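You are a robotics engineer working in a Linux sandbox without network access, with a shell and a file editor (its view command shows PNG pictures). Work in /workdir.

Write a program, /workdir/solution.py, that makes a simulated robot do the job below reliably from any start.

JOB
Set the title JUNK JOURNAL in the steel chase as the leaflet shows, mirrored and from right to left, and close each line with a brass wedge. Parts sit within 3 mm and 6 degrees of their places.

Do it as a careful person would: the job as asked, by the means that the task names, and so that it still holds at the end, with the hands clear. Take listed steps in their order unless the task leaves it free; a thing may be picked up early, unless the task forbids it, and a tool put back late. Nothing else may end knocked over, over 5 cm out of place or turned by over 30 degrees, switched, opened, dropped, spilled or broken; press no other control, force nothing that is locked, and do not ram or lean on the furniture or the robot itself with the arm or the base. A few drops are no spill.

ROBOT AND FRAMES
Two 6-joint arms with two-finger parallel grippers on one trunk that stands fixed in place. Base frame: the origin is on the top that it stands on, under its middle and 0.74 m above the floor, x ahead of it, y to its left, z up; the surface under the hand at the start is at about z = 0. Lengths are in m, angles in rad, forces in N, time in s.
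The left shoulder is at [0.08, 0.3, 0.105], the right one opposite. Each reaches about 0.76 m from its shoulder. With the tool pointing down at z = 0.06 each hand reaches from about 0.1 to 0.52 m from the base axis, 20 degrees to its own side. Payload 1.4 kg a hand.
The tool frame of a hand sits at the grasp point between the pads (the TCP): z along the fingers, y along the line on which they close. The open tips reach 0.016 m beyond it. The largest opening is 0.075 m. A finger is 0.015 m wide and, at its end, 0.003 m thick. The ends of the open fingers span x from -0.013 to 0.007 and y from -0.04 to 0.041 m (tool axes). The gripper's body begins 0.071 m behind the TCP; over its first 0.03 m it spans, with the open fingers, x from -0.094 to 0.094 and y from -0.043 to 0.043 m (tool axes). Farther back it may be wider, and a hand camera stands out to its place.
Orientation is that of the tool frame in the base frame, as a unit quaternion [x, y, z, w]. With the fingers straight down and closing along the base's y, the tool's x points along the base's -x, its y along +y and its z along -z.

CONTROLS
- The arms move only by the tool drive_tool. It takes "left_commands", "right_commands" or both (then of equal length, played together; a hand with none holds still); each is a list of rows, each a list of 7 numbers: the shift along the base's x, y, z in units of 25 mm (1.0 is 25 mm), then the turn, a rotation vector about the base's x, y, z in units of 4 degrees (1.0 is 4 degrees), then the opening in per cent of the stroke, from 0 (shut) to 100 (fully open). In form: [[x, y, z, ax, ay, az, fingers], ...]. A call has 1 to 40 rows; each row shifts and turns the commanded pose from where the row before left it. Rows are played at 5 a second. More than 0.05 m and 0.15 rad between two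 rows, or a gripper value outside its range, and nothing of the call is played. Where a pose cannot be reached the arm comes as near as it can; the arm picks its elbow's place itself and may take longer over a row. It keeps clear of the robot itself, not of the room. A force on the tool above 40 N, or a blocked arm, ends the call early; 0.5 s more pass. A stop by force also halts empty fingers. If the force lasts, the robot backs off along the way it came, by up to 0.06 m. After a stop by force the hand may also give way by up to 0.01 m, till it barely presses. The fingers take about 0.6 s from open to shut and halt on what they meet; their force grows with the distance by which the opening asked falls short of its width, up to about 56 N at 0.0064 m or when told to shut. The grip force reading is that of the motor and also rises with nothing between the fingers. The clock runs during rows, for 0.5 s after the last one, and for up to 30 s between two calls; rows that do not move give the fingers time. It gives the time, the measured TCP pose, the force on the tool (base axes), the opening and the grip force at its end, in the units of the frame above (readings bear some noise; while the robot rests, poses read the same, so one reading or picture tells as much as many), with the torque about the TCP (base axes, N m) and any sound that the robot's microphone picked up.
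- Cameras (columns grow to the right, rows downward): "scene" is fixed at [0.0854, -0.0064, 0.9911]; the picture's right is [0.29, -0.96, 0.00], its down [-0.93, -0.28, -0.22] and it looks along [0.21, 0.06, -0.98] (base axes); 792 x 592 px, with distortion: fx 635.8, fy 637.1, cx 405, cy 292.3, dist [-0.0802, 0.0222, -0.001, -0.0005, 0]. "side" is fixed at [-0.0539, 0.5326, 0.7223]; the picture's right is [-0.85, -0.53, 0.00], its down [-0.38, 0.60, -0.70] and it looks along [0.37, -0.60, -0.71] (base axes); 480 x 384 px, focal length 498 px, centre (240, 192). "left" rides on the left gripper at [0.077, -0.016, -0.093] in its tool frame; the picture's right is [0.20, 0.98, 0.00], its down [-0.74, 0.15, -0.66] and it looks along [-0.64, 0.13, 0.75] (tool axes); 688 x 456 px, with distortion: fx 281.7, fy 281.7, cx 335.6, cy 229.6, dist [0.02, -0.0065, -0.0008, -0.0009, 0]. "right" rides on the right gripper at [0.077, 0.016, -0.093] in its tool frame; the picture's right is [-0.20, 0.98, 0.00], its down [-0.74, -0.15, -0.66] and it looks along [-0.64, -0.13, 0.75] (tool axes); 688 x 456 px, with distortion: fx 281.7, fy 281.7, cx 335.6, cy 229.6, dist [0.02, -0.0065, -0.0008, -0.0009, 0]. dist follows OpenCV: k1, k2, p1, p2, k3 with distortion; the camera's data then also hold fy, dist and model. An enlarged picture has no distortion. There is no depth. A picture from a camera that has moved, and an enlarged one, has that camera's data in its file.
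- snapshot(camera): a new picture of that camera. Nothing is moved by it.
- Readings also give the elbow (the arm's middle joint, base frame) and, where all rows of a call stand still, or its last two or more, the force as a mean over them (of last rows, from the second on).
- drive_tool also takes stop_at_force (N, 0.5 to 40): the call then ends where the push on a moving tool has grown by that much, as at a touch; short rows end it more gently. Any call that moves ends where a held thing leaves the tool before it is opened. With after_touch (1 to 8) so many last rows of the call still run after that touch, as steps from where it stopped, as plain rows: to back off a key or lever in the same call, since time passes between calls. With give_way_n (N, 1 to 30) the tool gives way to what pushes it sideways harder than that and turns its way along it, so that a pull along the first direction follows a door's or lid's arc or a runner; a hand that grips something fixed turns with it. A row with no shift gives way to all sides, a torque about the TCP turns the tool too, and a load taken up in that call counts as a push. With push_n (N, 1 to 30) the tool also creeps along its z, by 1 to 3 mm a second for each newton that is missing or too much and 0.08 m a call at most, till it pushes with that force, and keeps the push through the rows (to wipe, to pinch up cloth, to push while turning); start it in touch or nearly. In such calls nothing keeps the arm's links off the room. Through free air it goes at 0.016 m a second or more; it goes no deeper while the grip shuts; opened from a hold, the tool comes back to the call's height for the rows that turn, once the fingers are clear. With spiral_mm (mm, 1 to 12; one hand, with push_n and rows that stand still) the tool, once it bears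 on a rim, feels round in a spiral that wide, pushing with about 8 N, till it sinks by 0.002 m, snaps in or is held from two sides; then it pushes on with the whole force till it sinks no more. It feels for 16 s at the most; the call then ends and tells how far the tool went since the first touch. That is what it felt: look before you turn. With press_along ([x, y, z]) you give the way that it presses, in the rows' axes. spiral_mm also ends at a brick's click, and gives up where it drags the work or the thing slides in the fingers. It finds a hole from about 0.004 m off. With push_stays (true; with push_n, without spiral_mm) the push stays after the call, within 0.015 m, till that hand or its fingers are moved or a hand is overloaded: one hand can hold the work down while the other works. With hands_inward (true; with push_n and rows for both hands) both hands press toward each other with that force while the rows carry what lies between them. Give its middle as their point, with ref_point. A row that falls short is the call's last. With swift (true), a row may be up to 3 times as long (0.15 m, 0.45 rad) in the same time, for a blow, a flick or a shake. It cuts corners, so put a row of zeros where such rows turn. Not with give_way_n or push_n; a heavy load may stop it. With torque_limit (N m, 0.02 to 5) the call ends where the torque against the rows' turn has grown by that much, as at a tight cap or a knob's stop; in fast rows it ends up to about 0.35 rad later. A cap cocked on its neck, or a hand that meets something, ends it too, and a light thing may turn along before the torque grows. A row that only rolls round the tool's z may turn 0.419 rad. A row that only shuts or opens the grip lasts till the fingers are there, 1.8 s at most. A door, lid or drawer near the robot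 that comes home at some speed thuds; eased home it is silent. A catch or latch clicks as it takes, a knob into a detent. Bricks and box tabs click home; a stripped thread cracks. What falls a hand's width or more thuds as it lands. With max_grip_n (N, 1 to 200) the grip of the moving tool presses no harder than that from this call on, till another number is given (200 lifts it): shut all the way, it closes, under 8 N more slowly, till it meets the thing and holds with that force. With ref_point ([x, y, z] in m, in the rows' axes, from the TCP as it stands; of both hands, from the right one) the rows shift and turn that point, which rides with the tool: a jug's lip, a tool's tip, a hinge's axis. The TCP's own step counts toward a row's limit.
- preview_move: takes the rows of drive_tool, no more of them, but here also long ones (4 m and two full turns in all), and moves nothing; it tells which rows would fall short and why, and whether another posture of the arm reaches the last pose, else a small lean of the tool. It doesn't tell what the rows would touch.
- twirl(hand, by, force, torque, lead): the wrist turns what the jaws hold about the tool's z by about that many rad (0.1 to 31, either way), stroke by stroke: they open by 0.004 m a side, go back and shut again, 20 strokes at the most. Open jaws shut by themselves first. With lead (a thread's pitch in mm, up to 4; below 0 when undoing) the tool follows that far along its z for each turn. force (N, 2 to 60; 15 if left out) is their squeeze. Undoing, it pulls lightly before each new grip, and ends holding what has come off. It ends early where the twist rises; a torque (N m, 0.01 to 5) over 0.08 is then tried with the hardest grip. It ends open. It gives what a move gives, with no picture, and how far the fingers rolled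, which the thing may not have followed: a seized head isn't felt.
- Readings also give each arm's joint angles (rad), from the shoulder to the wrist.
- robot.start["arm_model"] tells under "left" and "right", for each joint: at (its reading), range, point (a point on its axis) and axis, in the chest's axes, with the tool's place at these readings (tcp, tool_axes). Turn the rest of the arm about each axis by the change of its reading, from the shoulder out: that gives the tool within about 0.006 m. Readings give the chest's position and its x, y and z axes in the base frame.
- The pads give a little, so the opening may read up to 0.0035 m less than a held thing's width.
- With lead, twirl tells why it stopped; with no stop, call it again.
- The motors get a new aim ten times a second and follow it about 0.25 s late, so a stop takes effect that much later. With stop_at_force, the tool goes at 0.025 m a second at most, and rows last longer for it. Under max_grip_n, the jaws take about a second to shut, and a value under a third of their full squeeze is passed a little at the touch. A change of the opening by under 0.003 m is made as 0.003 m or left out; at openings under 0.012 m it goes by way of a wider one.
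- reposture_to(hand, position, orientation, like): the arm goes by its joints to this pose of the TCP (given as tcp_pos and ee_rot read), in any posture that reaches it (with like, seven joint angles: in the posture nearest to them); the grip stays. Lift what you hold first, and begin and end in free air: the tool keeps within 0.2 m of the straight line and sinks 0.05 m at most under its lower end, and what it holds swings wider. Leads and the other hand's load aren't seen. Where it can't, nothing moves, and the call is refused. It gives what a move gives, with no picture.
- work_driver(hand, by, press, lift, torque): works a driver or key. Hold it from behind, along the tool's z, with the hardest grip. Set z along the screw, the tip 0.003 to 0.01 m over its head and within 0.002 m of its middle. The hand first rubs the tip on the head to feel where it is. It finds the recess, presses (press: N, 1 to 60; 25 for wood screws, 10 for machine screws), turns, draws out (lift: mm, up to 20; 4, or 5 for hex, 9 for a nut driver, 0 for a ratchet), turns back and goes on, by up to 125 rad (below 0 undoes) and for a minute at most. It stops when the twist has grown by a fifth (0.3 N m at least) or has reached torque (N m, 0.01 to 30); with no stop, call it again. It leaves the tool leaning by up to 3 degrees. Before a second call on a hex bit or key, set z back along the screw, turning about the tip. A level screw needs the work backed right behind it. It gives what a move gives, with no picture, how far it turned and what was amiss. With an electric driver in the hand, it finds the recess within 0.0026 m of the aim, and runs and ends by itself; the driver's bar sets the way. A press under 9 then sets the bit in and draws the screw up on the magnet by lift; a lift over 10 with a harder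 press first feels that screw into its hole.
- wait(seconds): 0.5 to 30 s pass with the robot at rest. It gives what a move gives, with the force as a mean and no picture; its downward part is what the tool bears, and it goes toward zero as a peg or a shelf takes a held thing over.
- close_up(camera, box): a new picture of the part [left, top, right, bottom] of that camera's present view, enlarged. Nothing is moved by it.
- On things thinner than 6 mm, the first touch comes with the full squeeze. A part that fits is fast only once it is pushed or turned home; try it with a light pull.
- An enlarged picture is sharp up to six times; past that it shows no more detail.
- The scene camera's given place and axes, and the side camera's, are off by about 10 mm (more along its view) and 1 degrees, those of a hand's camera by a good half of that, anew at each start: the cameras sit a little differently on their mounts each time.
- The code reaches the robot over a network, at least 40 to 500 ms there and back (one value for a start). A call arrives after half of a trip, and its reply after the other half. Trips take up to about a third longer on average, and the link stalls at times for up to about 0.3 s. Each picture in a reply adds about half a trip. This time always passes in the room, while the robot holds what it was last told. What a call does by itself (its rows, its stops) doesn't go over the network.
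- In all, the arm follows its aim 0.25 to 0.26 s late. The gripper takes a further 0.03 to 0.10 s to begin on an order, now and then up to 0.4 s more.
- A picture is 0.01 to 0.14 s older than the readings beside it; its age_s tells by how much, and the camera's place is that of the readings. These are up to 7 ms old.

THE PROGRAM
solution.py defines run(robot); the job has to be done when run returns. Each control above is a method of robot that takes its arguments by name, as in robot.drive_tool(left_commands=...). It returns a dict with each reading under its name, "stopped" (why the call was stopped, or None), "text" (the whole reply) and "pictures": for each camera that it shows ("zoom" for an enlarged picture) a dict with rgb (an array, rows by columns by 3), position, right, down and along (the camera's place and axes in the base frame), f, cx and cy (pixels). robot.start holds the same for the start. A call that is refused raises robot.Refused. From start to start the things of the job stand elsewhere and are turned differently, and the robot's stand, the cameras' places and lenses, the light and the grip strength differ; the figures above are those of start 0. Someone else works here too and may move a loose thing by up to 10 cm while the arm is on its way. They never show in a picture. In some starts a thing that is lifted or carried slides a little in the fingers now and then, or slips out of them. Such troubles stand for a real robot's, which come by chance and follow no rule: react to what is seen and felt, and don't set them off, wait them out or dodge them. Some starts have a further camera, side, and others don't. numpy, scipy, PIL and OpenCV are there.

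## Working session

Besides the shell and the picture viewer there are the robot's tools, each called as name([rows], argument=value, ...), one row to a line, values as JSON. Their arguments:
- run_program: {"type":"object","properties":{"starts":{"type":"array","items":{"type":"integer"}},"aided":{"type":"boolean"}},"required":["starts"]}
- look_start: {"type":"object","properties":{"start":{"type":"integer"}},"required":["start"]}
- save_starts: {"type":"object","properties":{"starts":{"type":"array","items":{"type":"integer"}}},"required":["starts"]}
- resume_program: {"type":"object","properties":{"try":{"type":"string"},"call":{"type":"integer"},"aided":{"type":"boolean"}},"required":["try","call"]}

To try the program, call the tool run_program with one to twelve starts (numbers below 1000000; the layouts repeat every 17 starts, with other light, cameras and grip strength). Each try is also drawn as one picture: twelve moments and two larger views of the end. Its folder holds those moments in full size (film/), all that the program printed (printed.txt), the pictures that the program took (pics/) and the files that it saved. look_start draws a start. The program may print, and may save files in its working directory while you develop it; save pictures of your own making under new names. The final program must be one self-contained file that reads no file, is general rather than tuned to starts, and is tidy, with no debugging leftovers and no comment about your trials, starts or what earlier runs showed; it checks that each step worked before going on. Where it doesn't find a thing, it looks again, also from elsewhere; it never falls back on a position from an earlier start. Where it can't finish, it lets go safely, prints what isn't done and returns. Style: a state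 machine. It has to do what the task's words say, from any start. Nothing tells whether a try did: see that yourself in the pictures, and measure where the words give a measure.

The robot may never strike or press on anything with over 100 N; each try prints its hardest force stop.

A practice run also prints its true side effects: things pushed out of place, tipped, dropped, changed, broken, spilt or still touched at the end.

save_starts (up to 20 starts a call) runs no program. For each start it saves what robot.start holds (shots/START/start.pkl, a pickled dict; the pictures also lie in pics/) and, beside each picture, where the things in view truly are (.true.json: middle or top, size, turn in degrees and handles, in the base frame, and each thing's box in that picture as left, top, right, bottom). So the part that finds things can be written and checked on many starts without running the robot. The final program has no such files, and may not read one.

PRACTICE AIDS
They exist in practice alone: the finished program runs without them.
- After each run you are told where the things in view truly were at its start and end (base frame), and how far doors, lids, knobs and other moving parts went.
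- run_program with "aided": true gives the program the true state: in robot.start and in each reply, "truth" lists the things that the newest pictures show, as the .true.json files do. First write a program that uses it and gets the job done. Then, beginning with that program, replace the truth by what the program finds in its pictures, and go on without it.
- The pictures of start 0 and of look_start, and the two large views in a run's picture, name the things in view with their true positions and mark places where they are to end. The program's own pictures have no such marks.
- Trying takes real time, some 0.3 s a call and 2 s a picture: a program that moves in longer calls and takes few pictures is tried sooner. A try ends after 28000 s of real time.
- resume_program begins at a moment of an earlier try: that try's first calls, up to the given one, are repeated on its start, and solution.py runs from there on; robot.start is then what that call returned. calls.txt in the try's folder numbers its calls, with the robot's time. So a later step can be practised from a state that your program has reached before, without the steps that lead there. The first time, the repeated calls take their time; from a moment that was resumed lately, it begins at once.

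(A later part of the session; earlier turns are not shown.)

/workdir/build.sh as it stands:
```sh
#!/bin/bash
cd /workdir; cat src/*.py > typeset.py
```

```bash
cd /workdir && cat src/60_plan.py src/65_bench.py
```

```text
# ---------------------------------------------------------------- planning

HAND_DOWN = pose(turn=Y * np.pi)
HALF_TURN = pose(turn=Z * np.pi)
GRASP_DEPTH = 11.5 * MM
LEAFLET_SLOPE = 0.6
HAND_CLEARANCE = 18 * MM
BULK = np.vstack([HAND_BODY, *both_fingers(FINGER_ROOT, 40 * MM)])
# The turns that lay a part on its foot, on each of its four sides, and on its face,
# and how often it has to be tipped from there to stand on its foot.
RESTS = [pose(turn=turn * np.pi / 2) for turn in (0 * X, X, -X, Y, -Y, 2 * Y)]
TIPS = [0, 1, 1, 1, 1, 2]

# `hold` is the tool's pose in the part's frame, and `start` the part's pose that it is meant for.
Plan = namedtuple("Plan", "cost arm part start hold width opening goal is_final")


def resting(kind, rest):
    """A part's pose when it lies like that at the origin of a level surface, and the box around it."""
    size = SHAPES[kind].size
    box = np.abs(rest[:3, :3]) @ size
    return pose(Z * box[2] / 2) @ rest @ pose(-Z * size[2] / 2), box


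@dataclass(eq=False)
class Place:
    kind: str
    line: Line
    T: np.ndarray


@dataclass(eq=False)
class Part:
    kind: str
    T: np.ndarray

    @property
    def shape(self):
        return SHAPES[self.kind]

    @property
    def box(self):
        return self.T, self.shape.size

    @property
    def centre(self):
        return centre_of(self.T)

    @property
    def twins(self):
        """The poses in which the part looks as it does."""
        return [self.T, self.T @ HALF_TURN] if self.kind in SYMMETRIC else [self.T]

    @property
    def rest(self):
        return int(np.argmax([rest[2, :3] @ self.T[2, :3] for rest in RESTS]))


def places_of(line):
    """The parts' places in the chase's frame: side by side, the line centred in its slot."""
    kinds, gap = line.text + WEDGE, 0.35 * MM
    edge = (sum(WIDTH[kind] + gap for kind in kinds) - gap) / 2
    for kind in kinds:
        yield Place(kind, line, pose([edge - WIDTH[kind] / 2, line.y, FLOOR]))
        edge -= WIDTH[kind] + gap


PLACES = [place for line in LINES for place in places_of(line)]


def raised(T, height):
    return pose(Z * height) @ T


def lowest(T, points):
    return carry(T, points)[:, 2].min()


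def pad_below(T, level):
    """The corners of the piece of a pad that is lower than a level, for the tool pose T."""
    pad = carry(T, PAD)
    cuts = [a + (b - a) * np.clip((level - a[2]) / max(b[2] - a[2], 1e-6), 0, 0.4)
            for a, b in (pad[[1, 2]], pad[[0, 3]])]
    return np.array([pad[0], pad[1], *cuts])


def holds_for(kind, rest):
    """Tool poses on a resting part: (hold, the width between the pads, cost, fit for the chase)."""
    lying, box = resting(kind, RESTS[rest])
    leans = range(-30, 31, 10) if rest == 0 else range(-60, 61, 10)
    depths = [GRASP_DEPTH] if rest == 0 else [GRASP_DEPTH + 4 * MM, GRASP_DEPTH - 4 * MM]
    for quarter, lean, depth in product(range(4), leans, depths):
        hold = pose(turn=Z * quarter * np.pi / 2) @ HAND_DOWN @ pose(turn=Y * lean * DEG)
        top = BODY if rest == 0 else box[2]
        hold[2, 3] = max(top - depth, 3 * MM) - lowest(hold, PAD)
        along = quarter % 2
        pad = pad_below(hold, top)[:, along]
        tip = pad[:2].mean()
        hold[along, 3] = -(tip + pad.mean()) / 2
        for_chase = rest == 0 and along == 0
        if for_chase:
            hold[0, 3] = min(hold[0, 3], box[0] / 2 - pad.max() - 1.2 * MM)
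        off_centre = abs(hold[along, 3] + tip) / box[along]
        cost = (3 if rest == 0 else 0.5) * (lean * DEG) ** 2 + 4 * max(0, off_centre - 0.15)
        yield inv(lying) @ hold, box[1 - along], cost + (depth < GRASP_DEPTH), for_chase


def release_for(kind, hold, rest):
    """The pose at the origin, and its cost, in which a held part is let go so that it comes to lie like that.

    The hand can't lean far enough to tip a part by a right angle, so the part may drop the last bit."""
    lying, _ = resting(kind, RESTS[rest])
    axis = (lying @ hold)[:3, 1]
    for tilt in (0, 10, -10, 20, -20) if abs(axis[2]) < 0.1 else ():
        T = pose(turn=axis * tilt * DEG) @ lying
        T = raised(T, -lowest(T, corners_of(SHAPES[kind].size)))
        if lowest(T @ hold, BULK) > HAND_CLEARANCE and lowest(T @ hold, PAD) > 2 * MM:
            return T, 0.05 * abs(tilt)
    return None, np.inf


def is_pinched(hold, shape):
    """Whether the tips of the pads lie on a part's side."""
    tip = carry(hold, PAD[:2].mean(axis=0) - 2 * MM * Z)
    return np.all(np.abs(tip - Z * BODY / 2) < shape.size / 2 + 3 * MM)


def distance_to_box(points, T, size):
    """How far points lie beside a box; those above it count as far away."""
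    local = carry(inv(T), points) - Z * size[2] / 2
    beside = np.abs(local) - size / 2
    distance = norm(np.maximum(beside, 0), axis=1) + np.minimum(beside.max(axis=1), 0)
    top = carry(T, Z * size[2] / 2)[2] + np.abs(T[2, :3]) @ size / 2
    return np.min(distance[points[:, 2] < top + 1 * MM], initial=1)


def is_crowded(T, boxes):
    """Whether the body of the hand would come near one of the boxes."""
    low = carry(T, BULK) - 8 * MM * Z
    return low[:, 2].min() < 2 * BODY and any(distance_to_box(low, *box) < 0.03 for box in boxes)


class Planner:
    """Chooses grasps and paths that keep the hands off the leaflets, the posts and other things."""
    FAR_EDGE = 0.47

    def __init__(self, arms):
        self.arms = arms
        self.posts = [(np.zeros(2), 0.055, 0.07), (np.zeros(2), 0.03, 0.3)]
        self.posts += [(arm.chain.points[0, :2], 0.058, 0.17) for arm in arms]
        self.snags = []

    def is_snagged(self, arm, T):
        """Whether something has gone wrong before in much the same pose of this arm."""
        return any(other is arm and is_near(T[:3, 3], [snag[:3, 3]], 20 * MM)
                   and np.sum(T[:3, :3] * snag[:3, :3]) > 1 + 2 * np.cos(8 * DEG) for other, snag in self.snags)

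    def room(self, arm, T, far_edge):
        """The hand's least distance from the leaflets and posts, and the way that leads off them."""
        wrist = carry(T, arm.chain.wrist_in_tool)
        outward = unit((wrist - arm.chain.points[0]) * [1, 1, 0])
        points = np.vstack([carry(T, np.r_[BULK, PAD]), wrist + 0.09 * outward - 0.03 * Z])
        gaps = [(np.min(far_edge + LEAFLET_SLOPE * points[:, 2] - points[:, 0]), -X)]
        for centre, radius, height in self.posts:
            away = points[points[:, 2] < height, :2] - centre
            if len(away):
                gaps.append((norm(away, axis=1).min() - radius, np.r_[unit(T[:2, 3] - centre), 0]))
        return min(gaps, key=lambda gap: gap[0])

    def above(self, T):
        """The tool pose over T from which it is safe to travel with a part in the hand."""
        return raised(T, max(0, TRAVEL_HEIGHT - lowest(T, np.r_[BULK, PAD])))

    def cost(self, arm, T, is_at_thing=True):
        """How awkward a tool pose is; infinite if it can't be taken. No leaflet stands where a thing lies."""
        if lowest(T, BULK) < HAND_CLEARANCE or lowest(T, PAD) < 2 * MM or self.is_snagged(arm, T):
            return np.inf
        postures = [arm.solve(T), arm.solve(self.above(T))]
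        if any(joints is None for joints in postures):
            return np.inf
        slack = min(min(arm.chain.slack(joints), arm.chain.bend(joints) / 2 - 0.17) for joints in postures)
        gap, _ = self.room(arm, T, max(self.FAR_EDGE, is_at_thing * (T[0, 3] + 0.035)))
        if slack < 0.05 or gap < -8 * MM:
            return np.inf
        return 6 * max(0, 0.15 - slack) + 100 * max(0, 15 * MM - gap)

    def can_set(self, arm, shape, goal, hold):
        """Whether a part that is held like that can be set at its goal, clear of the rim and its neighbour."""
        overhang = pad_below(hold, BODY)[:, 0].max() - shape.size[0] / 2
        return overhang < 3.5 * MM and lowest(hold, PAD) > RIM - FLOOR - MM and arm.solve(goal @ hold) is not None

    def opening_for(self, T, width, boxes):
        """The widest opening with which the fingers come down beside other things, and its cost."""
        pad = pad_below(T, lowest(T, PAD) + 15 * MM)
        outline = carry(inv(T), np.vstack([trace(pad, 3 * MM)[0], pad]))
        if is_crowded(T, boxes):
            return width, np.inf
        boxes = [box for box in boxes if norm(box[0][:2, 3] - T[:2, 3]) < 0.06 + norm(box[1]) / 2]
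        for play in (8 * MM, 6 * MM, 4 * MM, 2.5 * MM):
            fingers = np.vstack([np.vstack(both_fingers(outline + Y * thick, width + 2 * play))
                                 for thick in (0, 5 * MM)])
            gap = min((distance_to_box(carry(T, fingers), *box) for box in boxes), default=1)
            if gap > play / 2:
                break
        return width + 2 * play, 50 * (8 * MM - play) + 600 * max(0, 1 * MM - gap)

    def plans(self, part, goal, boxes, spots, is_due):
        """Ways to bring a part to its goal, or else to a spot from which it is easier to do."""
        picks = []
        for arm, start in product(self.arms, part.twins):
            for hold, width, cost, for_chase in holds_for(part.kind, Part(part.kind, start).rest):
                cost += self.cost(arm, start @ hold) + 0.02 * norm(six_of(inv(start) @ goal)[3:])
                if cost < np.inf:
                    opening, squeeze = self.opening_for(start @ hold, width, boxes)
                    picks.append(Plan(cost + squeeze, arm, part, start, hold, width, opening, goal, for_chase))
        plans = [pick._replace(cost=pick.cost + self.cost(pick.arm, goal @ pick.hold))
                 for pick in picks if pick.is_final and is_due]
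        if min((plan.cost for plan in plans), default=np.inf) > 2.5:
            plans += self.detours(part, picks, goal, boxes, spots)
        return [plan for plan in plans if plan.cost < np.inf]

    def next_holds(self, kind, rest, goal):
        """The best few (cost, arm, hold) with which a part that lies like that is brought further."""
        options = []
        for arm, (hold, _, cost, for_chase) in product(self.arms, holds_for(kind, rest)):
            if for_chase:
                options.append((cost + self.cost(arm, goal @ hold), arm, hold))
            elif rest:
                cost += min(release_for(kind, hold, other)[1] for other in range(6) if TIPS[other] < TIPS[rest])
                options.append((cost + 4 * TIPS[rest], arm, hold))
        return sorted(options, key=lambda option: option[0])[:8 if rest else 4]

    def detours(self, part, picks, goal, boxes, spots):
        """Plans that put the part down again: turned, nearer to an arm, or tipped toward upright."""
        for rest in (rest for rest in range(6) if TIPS[rest] <= TIPS[part.rest]):
            lying, _ = resting(part.kind, RESTS[rest])
            releases = ((pick, *release_for(part.kind, pick.hold, rest)) for pick in picks)
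            able = sorted((pick._replace(cost=pick.cost + cost, goal=T, is_final=False)
                           for pick, T, cost in releases if pick.cost + cost < np.inf), key=lambda pick: pick.cost)
            holds = self.next_holds(part.kind, rest, goal) if able else []
            for spot, yaw in product(spots, np.arange(12) * 30 * DEG):
                stop = pose(spot, Z * yaw)
                onward = min((cost + self.cost(arm, stop @ lying @ hold) for cost, arm, hold in holds), default=np.inf)
                onward += 2.5 + 2 * (norm(spot - part.T[:3, 3]) + norm(spot - goal[:3, 3]))
                for pick in able[:8] if onward < np.inf else ():
                    tool = stop @ pick.goal @ pick.hold
                    cost = pick.cost + onward + self.cost(pick.arm, tool)
                    if cost < np.inf and not is_crowded(tool, boxes):
                        yield pick._replace(cost=cost, goal=stop @ pick.goal)

    def viewpoints(self, arm, point, count):
        """Up to `count` tool poses from which the hand's camera sees a point, from all round it."""
        found = []
        for yaw in np.arange(12) * 30 * DEG:
            options = []
            for lean, distance in product((0, 15, -15, 30, 45), (0.11, 0.15, 0.2, 0.27)):
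                T = pose(point, Z * yaw) @ HAND_DOWN @ pose(turn=Y * lean * DEG) @ pose(-Z * distance)
                if lowest(T, np.r_[BULK, PAD]) > TRAVEL_HEIGHT + 20 * MM:
                    options.append((self.cost(arm, T, False) + 10 * distance + abs(lean) * DEG, T))
            cost, T = min(options, key=lambda option: option[0])
            if cost < 3.6:
                found.append(T)
        found.sort(key=lambda T: arm.solve(T)[5])
        return [found[k] for k in np.unique(np.linspace(0, len(found) - 1, count).round().astype(int)) if found]

    def route(self, arm, T):
        """Waypoints from where the arm is to T, bent around whatever the plain way would come near."""
        path = arm.ramp(arm.joints, arm.reach(T), 20 * MM)
        waypoints = []
        for k, joints in enumerate(path[:-1]):
            between = arm.chain.forward(joints + arm.calibration.offsets(arm.side))
            gap, way = self.room(arm, between, self.FAR_EDGE)
            freedom = min(k + 1, len(path) - 1 - k) * 25 * MM
            bent = arm.solve(self.above(pose(way * np.clip(15 * MM - gap, 0, freedom)) @ between))
            waypoints.append(joints if bent is None else bent)
        waypoints.append(path[-1])
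        return waypoints



# ---------------------------------------------------------------- what lies on the bench

SURE = 0.72
LIKELY = 0.6
# How far a fit may stray from its guess: along, then about, the shape's own axes.
ON_TABLE = [5 * MM, 5 * MM, 6 * MM, 2 * DEG, 2 * DEG, 6 * DEG]
IN_SLOT = [3 * MM, 1 * MM, 0.03 * MM, 0.1 * DEG, 0.1 * DEG, 3 * DEG]
ANYHOW = [8 * MM] * 3 + [8 * DEG] * 3


def is_within(error, *limits):
    """Whether an error of position and turn keeps to limits in millimetres and degrees."""
    return all(abs(value) < limit * scale for value, limit, scale in zip(error, limits, [MM] * 3 + [DEG] * 3))


def identify(view, point):
    """The part that stands upright near a point, or None."""
    guesses = [(SHAPES[kind], pose(point * [1, 1, 0], Z * yaw * DEG))
               for kind in WIDTH for yaw in range(0, 180 if kind in SYMMETRIC else 360, 10)]
    matches = [refine(view, shape, T, ON_TABLE) for _, shape, T in search(view, guesses, 14 * MM)[:8]]
    matches = [match for match in matches if match.support > SURE and match.seen > 0.5]
    return max(matches, key=lambda match: match.support + 0.2 * (match.shape.kind != WEDGE), default=None)


def evidence(view, match):
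    """The length of confirmed edge less that of unconfirmed edge, in model points."""
    return (2 * match.support - 1) * len(view.edges_of(match.shape, match.T).points)


def find_box(view, point, kinds):
    """The best fit of a part that lies or leans in any way near a point."""
    turns = [pose(turn=Z * yaw * DEG) @ pose(turn=X * tilt * DEG) @ pose(turn=axis * np.pi / 2)
             for axis in (0 * X, Y, Z) for tilt in range(0, 360, 15) for yaw in range(0, 180, 12)]
    guesses = [(SHAPES[kind], pose(point) @ turn @ pose(-Z * BODY / 2)) for kind in kinds for turn in turns]
    matches = [refine(view, shape, T, ANYHOW) for _, shape, T in search(view, guesses, 16 * MM, pose(point))[:25]]
    return max(matches, key=lambda match: evidence(view, match))


def readings_of(views, box, kinds):
    """The ways in which a part can fill a box, each fitted to every view; the best confirmed first."""
    readings = []
    for kind, rest, quarter in product(kinds, RESTS, range(4)):
        T = box.T @ pose(Z * BODY / 2, Z * quarter * np.pi / 2) @ rest @ pose(-Z * BODY / 2)
        plane = pose(centre_of(T))
        readings.append([locate(view, [(SHAPES[kind], T)], 6 * MM, ANYHOW, plane=plane) for view in views])
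    return sorted(readings, key=lambda matches: -sum(map(evidence, views, matches)))


def read_part(views, point, kinds, reading):
    """What the views show at a point, as one match for each; empty if it is no part."""
    if not reading:
        match = identify(views[0], point)
        if match and match.shape.kind != WEDGE:
            return [match]
        reading = [find_box(views[0], point, kinds)]
    return readings_of(views, reading[0], kinds)[0] if merit_of(reading[0]) > 0.5 else []


def shows_letter(views, reading):
    """Whether the last view leaves no doubt, since it shows the letter itself."""
    if not reading or reading[-1].shape.kind == WEDGE:
        return False
    match = reading[-1]
    return merit_of(match) > SURE and unit(views[-1].eye - centre_of(match.T)) @ match.T[:3, 2] > 0.4


def find_chase_near(view, T, spread):
    """The chase's fit at T or a little along its slots; failing that, in a wider and wider circle."""
    fits = [refine(view, CHASE, T @ pose(X * shift * MM), spread) for shift in (0, -4, 4, -8, 8)]
    match = max(fits, key=lambda fit: merit_of(fit) + 0.02 * (fit is fits[0]))
    for turns, radius in ((range(-8, 9, 2), 0.05), (range(0, 360, 3), 0.15)):
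        if merit_of(match) < 0.85:
            found = locate(view, turns_of(CHASE, T, turns), radius, [10 * MM] * 3 + [3 * DEG] * 3)
            match = found if merit_of(found) > merit_of(match) + 0.1 else match
    return match


class Bench:
    """The chase, the parts that are seated in it (in its frame), the loose parts, and other things."""

    def __init__(self):
        self.chase = np.eye(4)
        self.seated = {}
        self.loose = []
        self.clutter = []

    @property
    def empty(self):
        return [place for place in PLACES if place not in self.seated]

    @property
    def missing(self):
        return Counter(place.kind for place in self.empty) - Counter(part.kind for part in self.loose)

    def boxes(self, but=None):
        """The boxes of the parts, but for one loose part or place."""
        seated = [Part(place.kind, self.chase @ T) for place, T in self.seated.items() if place is not but]
        return [part.box for part in self.loose + seated if part is not but]

    def obstacles(self, but=None):
        return self.boxes(but) + [(self.chase @ T, size) for T, size in WALLS]

    def explains(self, point):
        return any(norm(point - centre_of(T)) < 19 * MM for T, _ in self.boxes())

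    def double_of(self, part):
        """The known part that this one is, allowing for cameras that disagree about its place."""
        return next((other for other, T in product(self.loose, part.twins) if other.kind == part.kind
                     and is_within(six_of(inv(other.T) @ T), 40, 40, 40, 10, 10, 10)), None)

    def note(self, part):
        """Takes in a part that was seen closely."""
        double = self.double_of(part)
        if double:
            double.T = part.T
        elif not self.explains(part.centre):
            self.loose.append(part)

    def is_on_chase(self, point):
        return np.all(np.abs(carry(inv(self.chase), point)[:2]) < CHASE_SIZE[:2] / 2)

    def is_in_slot(self, T, place):
        """Whether a part at T stands in the slot so that it only has to be slid to its place."""
        return is_within(six_of(inv(self.chase @ place.T) @ T), 10, 3, 5, 10, 10, 12)

    def unseat(self, place):
        self.loose.append(Part(place.kind, self.chase @ self.seated.pop(place)))

    def free_spots(self, part):
        """Clear places on the table, between the arms and the chase, to put a part down on."""
        things = [other.centre for other in self.loose if other is not part] + self.clutter
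        grid = [np.array([x, y, 0]) for x in np.arange(0.18, 0.4, 0.035)
                for y in self.chase[1, 3] * 0.7 + np.arange(-0.21, 0.22, 0.035)]
        free = [spot for spot in [part.T[:3, 3] * [1, 1, 0], *grid]
                if all(norm((spot - thing)[:2]) > 60 * MM for thing in things)
                and distance_to_box(spot[None], self.chase, CHASE_SIZE) > 45 * MM]
        spots = []
        for spot in sorted(free, key=lambda spot: norm(spot - part.centre) + abs(spot[0] - 0.24)):
            if all(norm(spot - other) > 0.08 for other in spots):
                spots.append(spot)
        return spots[:7]

    def fit_chase(self, view, in_hand=()):
        """Corrects the chase's pose by a close-up."""
        view.blockers = [*self.boxes(), *in_hand]
        match = refine(view, CHASE, self.chase, [1.5 * MM] * 3 + [0.3 * DEG] * 3)
        if match.support > 0.5:
            self.chase = match.T
        return match.support > 0.5

    def anchor(self, view, in_hand=(), but=None):
        """Seen lengthwise, the chase's edges hardly tell how far along it things are; its letters do."""
        shifts = []
        for place, T in self.seated.items():
            if place is not but and place.kind != WEDGE and view.shows(carry(self.chase @ T, Z * BODY)):
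                seen = self.fit_seated(view, place, in_hand)
                shifts += [] if seen is None else [seen[0, 3] - T[0, 3]]
        shift = np.median(shifts or [0])
        self.chase = self.chase @ pose(X * (shift - np.clip(shift, -0.7 * MM, 0.7 * MM)))

    def fit_seated(self, view, place, in_hand=()):
        """The pose in the chase at which a close-up shows a place's part standing, or None."""
        view.blockers = [*self.obstacles(place), *in_hand]
        guesses = turns_of(SHAPES[place.kind], self.chase @ place.T, (-4, 0, 4))
        match = locate(view, guesses, 9 * MM, IN_SLOT, tries=2)
        return inv(self.chase) @ match.T if match.support > LIKELY and match.seen > 0.35 else None
```

```bash
cd /workdir && cat src/70_job.py
```

```text
# ---------------------------------------------------------------- the job

PARKS = (1.5, 1.05, 1.9, 0.2)
ASIDE = 4 * MM
PATIENCE = 14
UNSLIPPED = [0.07 * MM, 0.3 * MM, 0.07 * MM, 0.1 * DEG, 0.2 * DEG, 0.1 * DEG]
SLIPPED = [3 * MM, 0.1 * MM, 5 * MM, 0.1 * DEG, 30 * DEG, 0.1 * DEG]


class Setback(Exception):
    """A step didn't work; the state machine goes on with the state that is named."""

    def __init__(self, reason, state):
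        super().__init__(reason)
        self.state = state


def sits_well(T, place):
    return is_within(six_of(inv(place.T) @ T), 2.1, 2, 1, 1, 1, 4.5)


class Typesetter:
    """The state machine. Each state is a method that returns the next state."""

    def __init__(self, robot):
        self.robot = robot
        self.calibration = Calibration()
        self.arms = [Arm(robot, side, self.calibration) for side in SIDES]
        self.cameras = [Camera(robot, name) for name in ("scene", "side") if name in robot.start["pictures"]]
        self.planner = Planner(self.arms)
        self.bench = Bench()
        self.plan = None
        self.held, self.held_support = None, 0
        self.misfits = 0
        self.leads, self.examined, self.lost = [], [], []
        self.setbacks = Counter()

    def run(self):
        state = self.find_chase
        try:
            while state and self.setbacks[self.place] < PATIENCE:
                try:
                    state = state()
                except (Setback, Interrupted, self.robot.Refused) as trouble:
                    print(f"{state.__name__}: {trouble}")
                    self.setbacks[self.place] += 1
                    self.planner.snags.append((self.arm, self.arm.tool))
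                    state = trouble.state if isinstance(trouble, Setback) else self.recover
        finally:
            self.finish()

    @property
    def place(self):
        """The first place that is still empty."""
        return next(iter(self.bench.empty), None)

    @property
    def in_hand(self):
        """The held part's box, as a list that may be empty."""
        return [] if self.held is None else [(self.arm.tool @ self.held, self.plan.part.shape.size)]

    # Moves that several states share

    def nearest_arm(self, point):
        return min(self.arms, key=lambda arm: norm(arm.chain.points[0] - point))

    def travel(self, arm, T, opening=None):
        clear = self.planner.above(arm.tool)
        if clear[2, 3] > arm.tool[2, 3] + 10 * MM:
            outward = unit((clear[:3, 3] - arm.chain.points[0]) * [1, 1, 0])
            lifts = (pose(outward * shift * MM) @ clear for shift in (0, -10, 10, -25, 25))
            arm.move(next((lift for lift in lifts if arm.solve(lift) is not None), clear))
        arm.grip = opening or arm.grip
        arm.play(self.planner.route(arm, T))

    def park(self, arm, angle=PARKS[0]):
        swivel = arm.chain.points[0] * [1, 1, 0]
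        T = pose(swivel, Z * np.sign(swivel[1]) * angle) @ pose([0.24, 0, 0.13]) @ HAND_DOWN
        if norm(arm.tool[:3, 3] - T[:3, 3]) > 0.04:
            self.travel(arm, T)

    def take_turn(self, arm):
        """Gives the room over the table to one arm."""
        for other in self.arms:
            if other is not arm:
                self.park(other)
        self.arm = arm

    def overviews(self):
        """Yields the fixed cameras again and again, with the arms in one posture after another."""
        for angle in PARKS:
            for arm in self.arms:
                self.park(arm, angle)
            yield from self.cameras

    def tour(self, arm, point, count):
        """Takes the open hand to viewpoints all round a point, and yields at each."""
        self.take_turn(arm)
        viewpoints = self.planner.viewpoints(arm, point, count)
        ways = [norm(arm.solve(T) - arm.joints) for T in viewpoints]
        for T in viewpoints[::-1] if ways and ways[-1] < ways[0] else viewpoints:
            try:
                self.travel(arm, T)
            except Interrupted:
                continue
            if arm.grip < FULL_OPENING:
                arm.set_grip(FULL_OPENING)
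            yield

    def steer(self, *aims):
        """Glides the held part through poses in the chase's frame. Returns the pose that it is seen in."""
        bench = self.bench
        self.arm.settle(*(bench.chase @ aim @ inv(self.held) for aim in aims), is_free=aims[-1][2, 3] > RIM)
        view, match = self.look_at_held()
        if match.support < 0.5 * self.held_support and match.seen > 0.3:
            raise Setback("the part has shifted in the fingers", self.recover)
        if not bench.fit_chase(view, self.in_hand):
            raise Setback("the chase isn't where it was seen", self.recover)
        bench.anchor(view, self.in_hand)
        return inv(bench.chase) @ self.arm.tool @ self.held

    def aim(self, back, z):
        """The held part's place, or a pose `back` from its neighbour as far as the slot allows.

        A part that meets the rim creeps away from the shoulder, so the aim is a little on the near side."""
        place = self.place
        x = place.T[0, 3] - 0.2 * MM
        last = (WIDTH[place.kind] / 2 - place.line.half_length + 1.2 * MM) if z < RIM + 5 * MM else -1
        inward = unit(carry(inv(self.bench.chase @ place.T), self.arm.chain.points[0]))
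        return pose([max(x - back, min(x, last)), place.line.y + 0.4 * MM * inward[1], z])

    def let_go(self):
        """Opens the fingers and lifts them off. Returns the part's pose."""
        arm = self.arm
        T, self.held = arm.tool @ self.held, None
        arm.set_grip(arm.opening + 9 * MM)
        arm.move(raised(arm.tool, 25 * MM), stride=5 * MM)
        return T

    # Looks that several states share

    def sight_chase(self):
        """Finds the chase with the working hand's camera and learns from it."""
        arm, bench = self.arm, self.bench
        bench.chase = self.calibration.chase
        view = arm.look(blockers=bench.boxes() + self.in_hand)
        spread = np.array([10 * MM] * 3 + [3 * DEG] * 3) / (4 if arm.is_calibrated else 1)
        match = find_chase_near(view, bench.chase, spread)
        if merit_of(match) < LIKELY:
            return False
        bench.chase = match.T
        if self.in_hand:
            bench.anchor(view, self.in_hand)
        seen = inv(arm.camera) @ bench.chase
        if not arm.learn_from_chase(bench.chase):
            self.calibration.put_chase(bench.chase, 10 * MM)
        bench.chase = arm.camera @ seen
        return True

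    def sight_part(self, part, radius, half=32 * MM):
        """Finds a loose part near where it is expected."""
        view = self.arm.look(part.centre, half, self.bench.obstacles(part))
        spread = ON_TABLE if tilt_of(part.T) < 6 * DEG else ANYHOW
        match = locate(view, turns_of(part.shape, part.T, range(-10, 11, 5)), radius, spread,
                       plane=pose(part.centre))
        if merit_of(match) < LIKELY:
            self.bench.loose.remove(part)
            self.lost.append(part.centre)
            raise Setback(f"{part.kind} isn't where it was seen", self.survey)
        part.T = match.T

    def look_at_held(self):
        """A close-up of the held part, and its fit there if it sits in the fingers as it did."""
        tool = self.arm.tool
        view = self.arm.look(centre_of(tool @ self.held), 50 * MM, self.bench.obstacles())
        return view, refine(view, HeldShape(self.plan.part.shape, self.held), tool, UNSLIPPED)

    def measure_slip(self):
        """Between the pads the part lies in shadow, so a slip counts only if the picture is plain about it."""
        (view, match), tool = self.look_at_held(), self.arm.tool
        if match.support < 0.55:
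            guesses = [(match.shape, tool @ pose(Z * depth * MM, Y * turn * DEG))
                       for turn in range(-45, 46, 5) for depth in (0, 6)]
            across = pose(tool[:3, 3] - view.eye) @ view.T
            slips = [refine(view, shape, T, SLIPPED, tool) for _, shape, T in search(view, guesses, 8 * MM, across)[:6]]
            slips = [slip for slip in slips if is_pinched(inv(slip.T @ self.held) @ tool, slip.shape.shape)
                     and slip.support > match.support + 0.2]
            match = max([match, *slips], key=partial(evidence, view))
        self.held, self.held_support = inv(tool) @ match.T @ self.held, match.support

    def align(self, camera):
        """Corrects a fixed camera's pose by where it sees the chase, of which an arm may hide half."""
        bench = self.bench
        view = camera.look(bench.chase[:3, 3], 0.16, bench.boxes())
        match = locate(view, turns_of(CHASE, bench.chase, range(-4, 5, 2)), 60 * MM, [0.02] * 6)
        if merit_of(match) > max(0.45, camera.merit - 0.1):
            camera.T, camera.merit = bench.chase @ inv(match.T) @ camera.T, merit_of(match)

    def search_with(self, camera, earlier):
        """Names the things that a fixed camera sees. Those that it can't be sure of become leads."""
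        bench, is_first = self.bench, not earlier and not self.bench.seated
        for point in blobs_in(camera.look(), bench.chase[:3, 3], 0.5)[:30]:
            if not bench.missing or bench.explains(point) or is_near(point, bench.clutter):
                continue
            part = next((part for part in earlier if is_near(point, [part.centre])), None)
            if not (part or bench.is_on_chase(point) or is_near(point, self.lost, 25 * MM)):
                match = identify(camera.look(point), point)
                if match and (match.shape.kind != WEDGE or is_first and point[0] < Planner.FAR_EDGE):
                    part = Part(match.shape.kind, upright(match.T))
            if part is None:
                self.add_lead(point)
            elif not (bench.explains(part.centre) or bench.double_of(part)):
                bench.loose.append(part)

    def add_lead(self, point):
        if not is_near(point, self.leads + self.examined, 20 * MM):
            self.leads.append(point)

    def spot(self, lead):
        """The unknown thing that the hand's camera sees at a lead. Others that it sees become leads."""
        bench, view = self.bench, self.arm.look()
        for T, size in bench.boxes():
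            view.mask(carry(T, corners_of(size)))
        blobs = [blob for blob in blobs_in(view, lead, 0.17) if not bench.explains(blob)]
        point = next((blob for blob in blobs if is_near(blob, [lead], 30 * MM)), None)
        for blob in blobs[:3]:
            if blob is point:
                self.examined.append(point)
            else:
                self.add_lead(blob)
        return lead if point is None and bench.is_on_chase(lead) else point

    # States that find things

    def find_chase(self):
        guesses = [(CHASE, pose([0.38, -0.1, 0], Z * yaw * DEG)) for yaw in range(0, 360, 4)]
        matches = []
        for camera in self.overviews():
            matches.append(locate(camera.look(), guesses, 0.45, [0.02] * 5 + [0.1], tries=4, grain=3 * MM))
            if merit_of(matches[-1]) > SURE:
                break
        match = max(matches, key=merit_of)
        if merit_of(match) < 0.35:
            raise Setback("the chase isn't seen", self.find_chase)
        self.calibration.put_chase(match.T, 25 * MM)
        self.arm = self.nearest_arm(match.T[:3, 3])
        return self.calibrate

    def calibrate(self):
        arm, sightings = self.arm, []
        for _ in self.tour(arm, self.calibration.chase[:3, 3], 5):
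            arm.knows_fingers = arm.knows_fingers or arm.find_fingers()
            sightings.append(self.sight_chase())
        if sightings and not any(sightings):
            raise Setback("the hand's camera doesn't see the chase", self.find_chase)
        arm.is_calibrated = True
        return self.choose if self.bench.loose or self.leads else self.survey

    def survey(self):
        """Looks for the loose parts with the fixed cameras, and notes where to look for the rest."""
        bench = self.bench
        earlier, bench.loose, bench.chase = bench.loose, [], self.calibration.chase
        self.leads, self.examined = [], []
        for camera in self.overviews():
            self.align(camera)
            self.search_with(camera, earlier)
            self.leads = [lead for lead in self.leads if not bench.explains(lead)]
            is_promising = self.lost and is_near(self.lost[-1], self.leads, 0.12)
            if not bench.missing or is_promising and camera is self.cameras[-1]:
                break
        bench.loose += [part for part in earlier if part.kind in bench.missing
                        and not (bench.explains(part.centre) or bench.double_of(part))]
        if not (bench.missing or earlier or bench.seated):
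            bench.clutter = list(self.leads)
        sweep = [bench.chase[:3, 3] * Y + [x, y, 0] for x in (0.2, 0.42) for y in (0, -0.22, 0.22)]
        for point in self.lost[-1:] + sweep:
            self.add_lead(np.r_[point[:2], BODY / 2])
        return self.choose

    def examine(self):
        """Looks closely and from all sides at what lies at the next lead."""
        bench, arm, lead = self.bench, self.arm, self.leads.pop(0)
        self.examined.append(lead)
        views, reading = [], []
        for count, _ in enumerate(self.tour(arm, lead, 4)):
            point = centre_of(reading[-1].T) if reading else self.spot(lead)
            if point is not None:
                views.append(arm.look(point, 40 * MM, bench.obstacles()))
                reading = read_part(views, point, bench.missing, reading)
            if not reading:
                views = []
            if shows_letter(views, reading) or count and not reading:
                break
        if reading and np.median([merit_of(match) for match in reading]) > SURE:
            bench.note(Part(reading[-1].shape.kind, max(reading, key=merit_of).T))
        return self.choose

    def inspect(self):
        """Looks at the seated parts from several sides, and takes back those that don't sit well."""
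        bench = self.bench
        if not bench.seated:
            return self.survey if bench.missing else self.choose
        middle, poses, views = self.calibration.chase[:3, 3], {place: [] for place in bench.seated}, 0
        for _ in self.tour(self.nearest_arm(middle), middle, 4):
            if self.sight_chase():
                view = self.arm.look(carry(bench.chase, Z * RIM), 85 * MM)
                views += bench.fit_chase(view)
                for place in poses:
                    T = bench.fit_seated(view, place)
                    poses[place] += [] if T is None else [six_of(T)]
        if not views:
            raise Setback("the hand's camera doesn't see the chase", self.find_chase)
        for place, found in poses.items():
            if not found:
                self.lost.append(centre_of(bench.chase @ bench.seated.pop(place)))
                continue
            bench.seated[place] = nudge(np.median(found, axis=0))
            if not sits_well(bench.seated[place], place):
                bench.unseat(place)
        state = self.survey if bench.missing else self.choose
        if len(bench.seated) < len(poses):
            raise Setback("a part doesn't sit in its place", state)
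        return state

    # States that move parts

    def choose(self):
        bench, place = self.bench, self.place
        if place is None:
            return None
        bench.chase = self.calibration.chase
        if bench.missing and self.leads and len(self.examined) < 30:
            focus = self.lost[-1] if self.lost else bench.chase[:3, 3]
            self.leads.sort(key=lambda lead: norm(lead - focus))
            self.arm = self.nearest_arm(self.leads[0])
            return self.examine if self.arm.is_calibrated else self.calibrate
        self.leads, self.examined = [], []
        parts = self.next_parts()
        plans = [plan for part in parts
                 for plan in self.planner.plans(part, bench.chase @ place.T, bench.obstacles(part),
                                                bench.free_spots(part), part.kind == place.kind)]
        if not plans:
            bench.loose = [part for part in bench.loose if part not in parts]
            self.planner.snags.clear()
            self.setbacks[place] += 3
            raise Setback(f"no {place.kind} is in reach", self.survey)
        self.plan = plan = min(plans, key=lambda plan: plan.cost)
        plan.part.T, self.misfits = plan.start, 0
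        self.take_turn(plan.arm)
        if not plan.arm.is_calibrated:
            return self.calibrate
        barred = [T for T in (plan.start @ plan.hold, plan.goal @ plan.hold) if not plan.arm.is_allowed(T)]
        self.planner.snags += [(plan.arm, T) for T in barred]
        return self.choose if barred else self.approach

    def next_parts(self):
        """The parts to choose from: one that only needs sliding, else one that is in the way, else the next."""
        bench, place = self.bench, self.place
        right = [part for part in bench.loose if part.kind == place.kind]
        standing = [part for part in right if any(bench.is_in_slot(T, place) for T in part.twins)]
        if standing:
            return standing
        for later in PLACES[PLACES.index(place):]:
            if later.line is place.line and later in bench.seated:
                bench.unseat(later)
        return [part for part in bench.loose if bench.is_on_chase(part.centre)] or right

    def approach(self):
        arm, plan, part = self.arm, self.plan, self.plan.part
        self.travel(arm, self.planner.above(part.T @ plan.hold), plan.opening)
        self.sight_part(part, 32 * MM, 55 * MM)
        if tilt_of(part.T) < 5 * DEG and not self.bench.is_on_chase(part.centre):
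            seen = inv(arm.camera) @ part.T
            arm.learn_from_table(part.T)
            part.T = arm.camera @ seen
        if arm.solve(part.T @ plan.hold) is None:
            raise Setback(f"{part.kind} needs another grasp", self.choose)
        return self.grasp

    def grasp(self):
        arm, plan, part = self.arm, self.plan, self.plan.part
        gate = GRASP_DEPTH + 8 * MM
        arm.move(raised(part.T @ plan.hold, gate))
        if plan.opening < plan.width + 15 * MM:
            arm.settle(raised(part.T @ plan.hold, gate))
            self.sight_part(part, 6 * MM)
        for slack in (1, 1, 1.3, 2):
            arm.settle(part.T @ plan.hold)
            self.sight_part(part, 6 * MM)
            if is_within((part.T @ plan.hold - arm.tool)[:3, 3] / slack, 1.6, 1.6, 2.2):
                break
        else:
            raise Setback(f"the fingers don't come down beside {part.kind}", self.survey)
        error = six_of(inv(arm.tool) @ part.T @ plan.hold)
        self.held, self.held_support = nudge(error * [1, 0, 1, 0, 1, 0]) @ inv(plan.hold), 0
        self.bench.loose.remove(part)
        arm.set_grip(0)
        if not -4.5 * MM < arm.opening - plan.width < 2.5 * MM:
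            self.lost.append(centre_of(self.let_go()))
            raise Setback(f"the fingers didn't close on {part.kind}", self.survey)
        if plan.is_final and self.bench.is_in_slot(part.T, self.place):
            return self.slide_home
        return self.carry if plan.is_final else self.set_down

    def carry(self):
        goal = self.calibration.chase @ pose(-X * ASIDE) @ self.place.T
        self.travel(self.arm, self.planner.above(goal @ inv(self.held)))
        if not self.sight_chase():
            raise Setback("the chase isn't seen", self.recover)
        self.measure_slip()
        return self.line_up

    def line_up(self):
        aim = self.aim(ASIDE, RIM + 3.5 * MM)
        way = [self.aim(ASIDE, FLOOR + BODY + 8 * MM), self.aim(ASIDE, RIM + 6 * MM)]
        for slack in (1, 1, 1, 1.3, 1.3, 1.6):
            if not self.planner.can_set(self.arm, self.plan.part.shape, self.bench.chase @ aim, inv(self.held)):
                raise Setback("the part has slipped too far to be set", self.put_aside)
            error = six_of(inv(aim) @ self.steer(*way, aim))
            if is_within(error / slack, 1.0, 0.7, 3.5, 2.5, 2.5, 1.5):
                return self.lower
            if error[2] > 7 * MM:
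                break
            way = []
        raise Setback("the part doesn't come in line with the slot", self.recover)

    def lower(self):
        seen = self.steer(self.aim(ASIDE, FLOOR + 2 * MM), self.aim(0, FLOOR + MM), self.aim(0, FLOOR - MM))
        if seen[2, 3] > FLOOR + 5 * MM:
            raise Setback("the part doesn't enter the slot", self.recover)
        return self.release if self.is_home(seen, 1) else self.slide_home

    def is_home(self, T, slack):
        return is_within(six_of(inv(self.aim(0, FLOOR)) @ T), slack, 1.6, 1.5 * slack, 4, 4, 4)

    def slide_home(self):
        """Leads the part by what it lags, so that it comes to rest in its place and on the floor."""
        lead = np.zeros(3)
        for slack in (1, 1, 1.4, 1.8):
            seen = self.steer(pose(lead) @ self.aim(0, FLOOR + MM), pose(lead) @ self.aim(0, FLOOR - MM))
            if self.is_home(seen, slack):
                return self.release
            lead += np.clip(0.6 * (self.aim(0, FLOOR) - seen)[:3, 3] * [1, 0, 1], -1.5 * MM, 1.5 * MM)
        raise Setback("the part doesn't go home", self.recover)

    def release(self):
        bench, place = self.bench, self.place
        bench.seated[place] = place.T
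        centre = centre_of(self.let_go())
        view = self.arm.look(centre, 65 * MM)
        if not bench.fit_chase(view):
            return self.inspect
        bench.anchor(view, but=place)
        seen = bench.fit_seated(view, place)
        if seen is None or not sits_well(seen, place):
            return self.inspect
        bench.seated[place] = seen
        self.planner.snags.clear()
        self.lost.clear()
        return self.choose if bench.empty else self.inspect

    def set_down(self):
        arm, goal = self.arm, self.plan.goal
        self.travel(arm, self.planner.above(goal @ inv(self.held)))
        self.measure_slip()
        arm.move(raised(goal @ inv(self.held), 5 * MM))
        arm.settle(raised(goal @ inv(self.held), -1.5 * MM), is_free=False)
        if (arm.tool @ self.held - goal)[2, 3] > 7 * MM:
            self.bench.clutter.append(goal[:3, 3])
            raise Setback("something lies on the spot", self.put_aside)
        part = Part(self.plan.part.kind, self.let_go())
        if max(tilt_of(self.plan.start), tilt_of(goal)) > 8 * DEG:
            self.lost.append(part.centre)
            self.leads = [part.centre]
        else:
            self.bench.loose.append(part)
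            self.sight_part(part, 8 * MM)
        return self.inspect if self.misfits else self.choose

    def recover(self):
        """Tries the chase again with a part that is still held, or notes where it was lost."""
        arm = self.arm
        if self.held is None:
            return self.inspect
        arm.set_grip(0)
        if arm.opening < 8 * MM:
            self.lost.append(centre_of(arm.tool @ self.held))
            self.held = None
            return self.inspect
        self.misfits += 1
        return self.carry if self.plan.is_final and self.misfits < 3 else self.put_aside

    def put_aside(self):
        """Finds a spot for the held part, from where it can be taken anew."""
        bench, plan = self.bench, self.plan
        detours = self.planner.detours(plan.part, [plan._replace(cost=0, hold=inv(self.held))],
                                       bench.chase @ self.place.T, bench.obstacles(), bench.free_spots(plan.part))
        put_back = plan._replace(cost=99, goal=plan.start, is_final=False)
        self.plan = min([put_back, *detours], key=lambda plan: plan.cost)
        self.misfits += 1
        return self.set_down

    def finish(self):
        """Puts down what is still held, takes the hands clear, and tells what isn't done."""
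        troubles = Setback, Interrupted, self.robot.Refused
        if self.held is not None:
            with suppress(*troubles):
                self.put_aside()
                self.set_down()
        if self.held is not None:
            with suppress(*troubles):
                self.arm.move(raised(self.arm.tool, -(self.arm.tool @ self.held)[2, 3]), stop_at_force=6)
            with suppress(*troubles):
                self.let_go()
        for arm in self.arms:
            with suppress(*troubles):
                self.park(arm)
        left = [f"{place.kind} of {place.line.text}" for place in self.bench.empty]
        print("Not set: " + ", ".join(left) if left else "Both lines are set and wedged.")


def run(robot):
    Typesetter(robot).run()
```

```bash
cd /workdir && ./build.sh && python -c "import wrap" && rm -f log.txt && ls runs | tail -3 && cat xerr.py && cat ed.py && cat ovm.py
```

```text
020_start125
021_start113
022_start0
import re,sys,glob,numpy as np,layout,collections
def arr(s): return np.array([float(v) for v in re.findall(r'-?\d+\.?\d*',s)])
G=collections.defaultdict(list)
for f in sorted(glob.glob('runs/%s*/log.txt'%sys.argv[1])):
    s=int(re.search(r'start(\d+)',f).group(1));C=[x for x in layout.things(s%17) if 'chase' in x['name']][0]
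    a=np.radians(C['yaw']);R=np.array([[np.cos(a),np.sin(a)],[-np.sin(a),np.cos(a)]])
    for l in open(f):
        if 'PLAN' in l:
            k=l.split()[2];h=arr(re.search(r'hold \[(.*?)\]',l).group(1))
            from scipy.spatial.transform import Rotation as Ro
            Rm=Ro.from_rotvec([0,np.pi,0]).as_matrix()@Ro.from_rotvec(np.radians(h[3:])).as_matrix()
            cam=Rm@np.array([77,0,-93.]);el=round(np.degrees(np.arctan2(cam[2],abs(cam[0])))/10)*10;key=('cam+x' if cam[0]>0 else 'cam-x',el)
        m=re.search(r'TRUE (...) \[(.*?)\] yaw (\S+) tilt (\d+)',l)
        if ' held ' in l and m: t=(m.group(1).strip()[0].upper(),arr(m.group(2)),int(m.group(4)));hd=arr(re.search(r'held \[(.*?)\]',l).group(1))
        if ' seating ' in l:
            v=arr(re.search(r'seating \[(.*?)\]',l).group(1));p=R@(t[1][:2]-C['centre'][:2])*1e3
            if t[0]==k and abs(v[4])<3 and t[2]<5 and abs(v[0]-p[0])<14: G[key].append([v[0]-p[0],v[1]-p[1],v[2]-(t[1][2]*1e3-(11.6 if k!='W' else 10.8)),hd[0],hd[2]])
np.set_printoptions(precision=1,suppress=True)
for k in sorted(G): g=np.array(G[k]);print(k,len(g),'mean',g.mean(0),'sd',g.std(0),'xrange',g[:,0].min().round(1),g[:,0].max().round(1))
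def sub(path, old, new):
    path='/workdir/src/'+{'h':'10_head','s':'20_shapes','v':'30_view','c':'40_chain','a':'50_arm','p':'60_plan','b':'65_bench','j':'70_job'}[path]+'.py'
    s=open(path).read()
    assert s.count(old)==1, (path, s.count(old), old)
    open(path,'w').write(s.replace(old,new))
def cut(path, first, upto, new):
    path='/workdir/src/'+{'h':'10_head','s':'20_shapes','v':'30_view','c':'40_chain','a':'50_arm','p':'60_plan','b':'65_bench','j':'70_job'}[path]+'.py'
    s=open(path).read();assert s.count(first)==1,(first,s.count(first));a=s.index(first);b=s.index(upto,a+1) if upto else len(s)
    open(path,'w').write(s[:a]+new+s[b:])
import sys,cv2,glob
from dbg import sheet
ims=[]
for a in sys.argv[1:]:
    r,ns=a.split(':');run=sorted(glob.glob('runs/*'+r))[-1]
    ims+=[cv2.imread('%s/ov/%03d.jpg'%(run,int(n))) for n in ns.split(',')]
n=2 if len(ims)<=4 else 3
w=688 if n==2 else 600
ims=[cv2.resize(i,(w,int(w*456/688)),interpolation=cv2.INTER_AREA) for i in ims]
sheet(ims,'ov',min(n,len(ims)))
```

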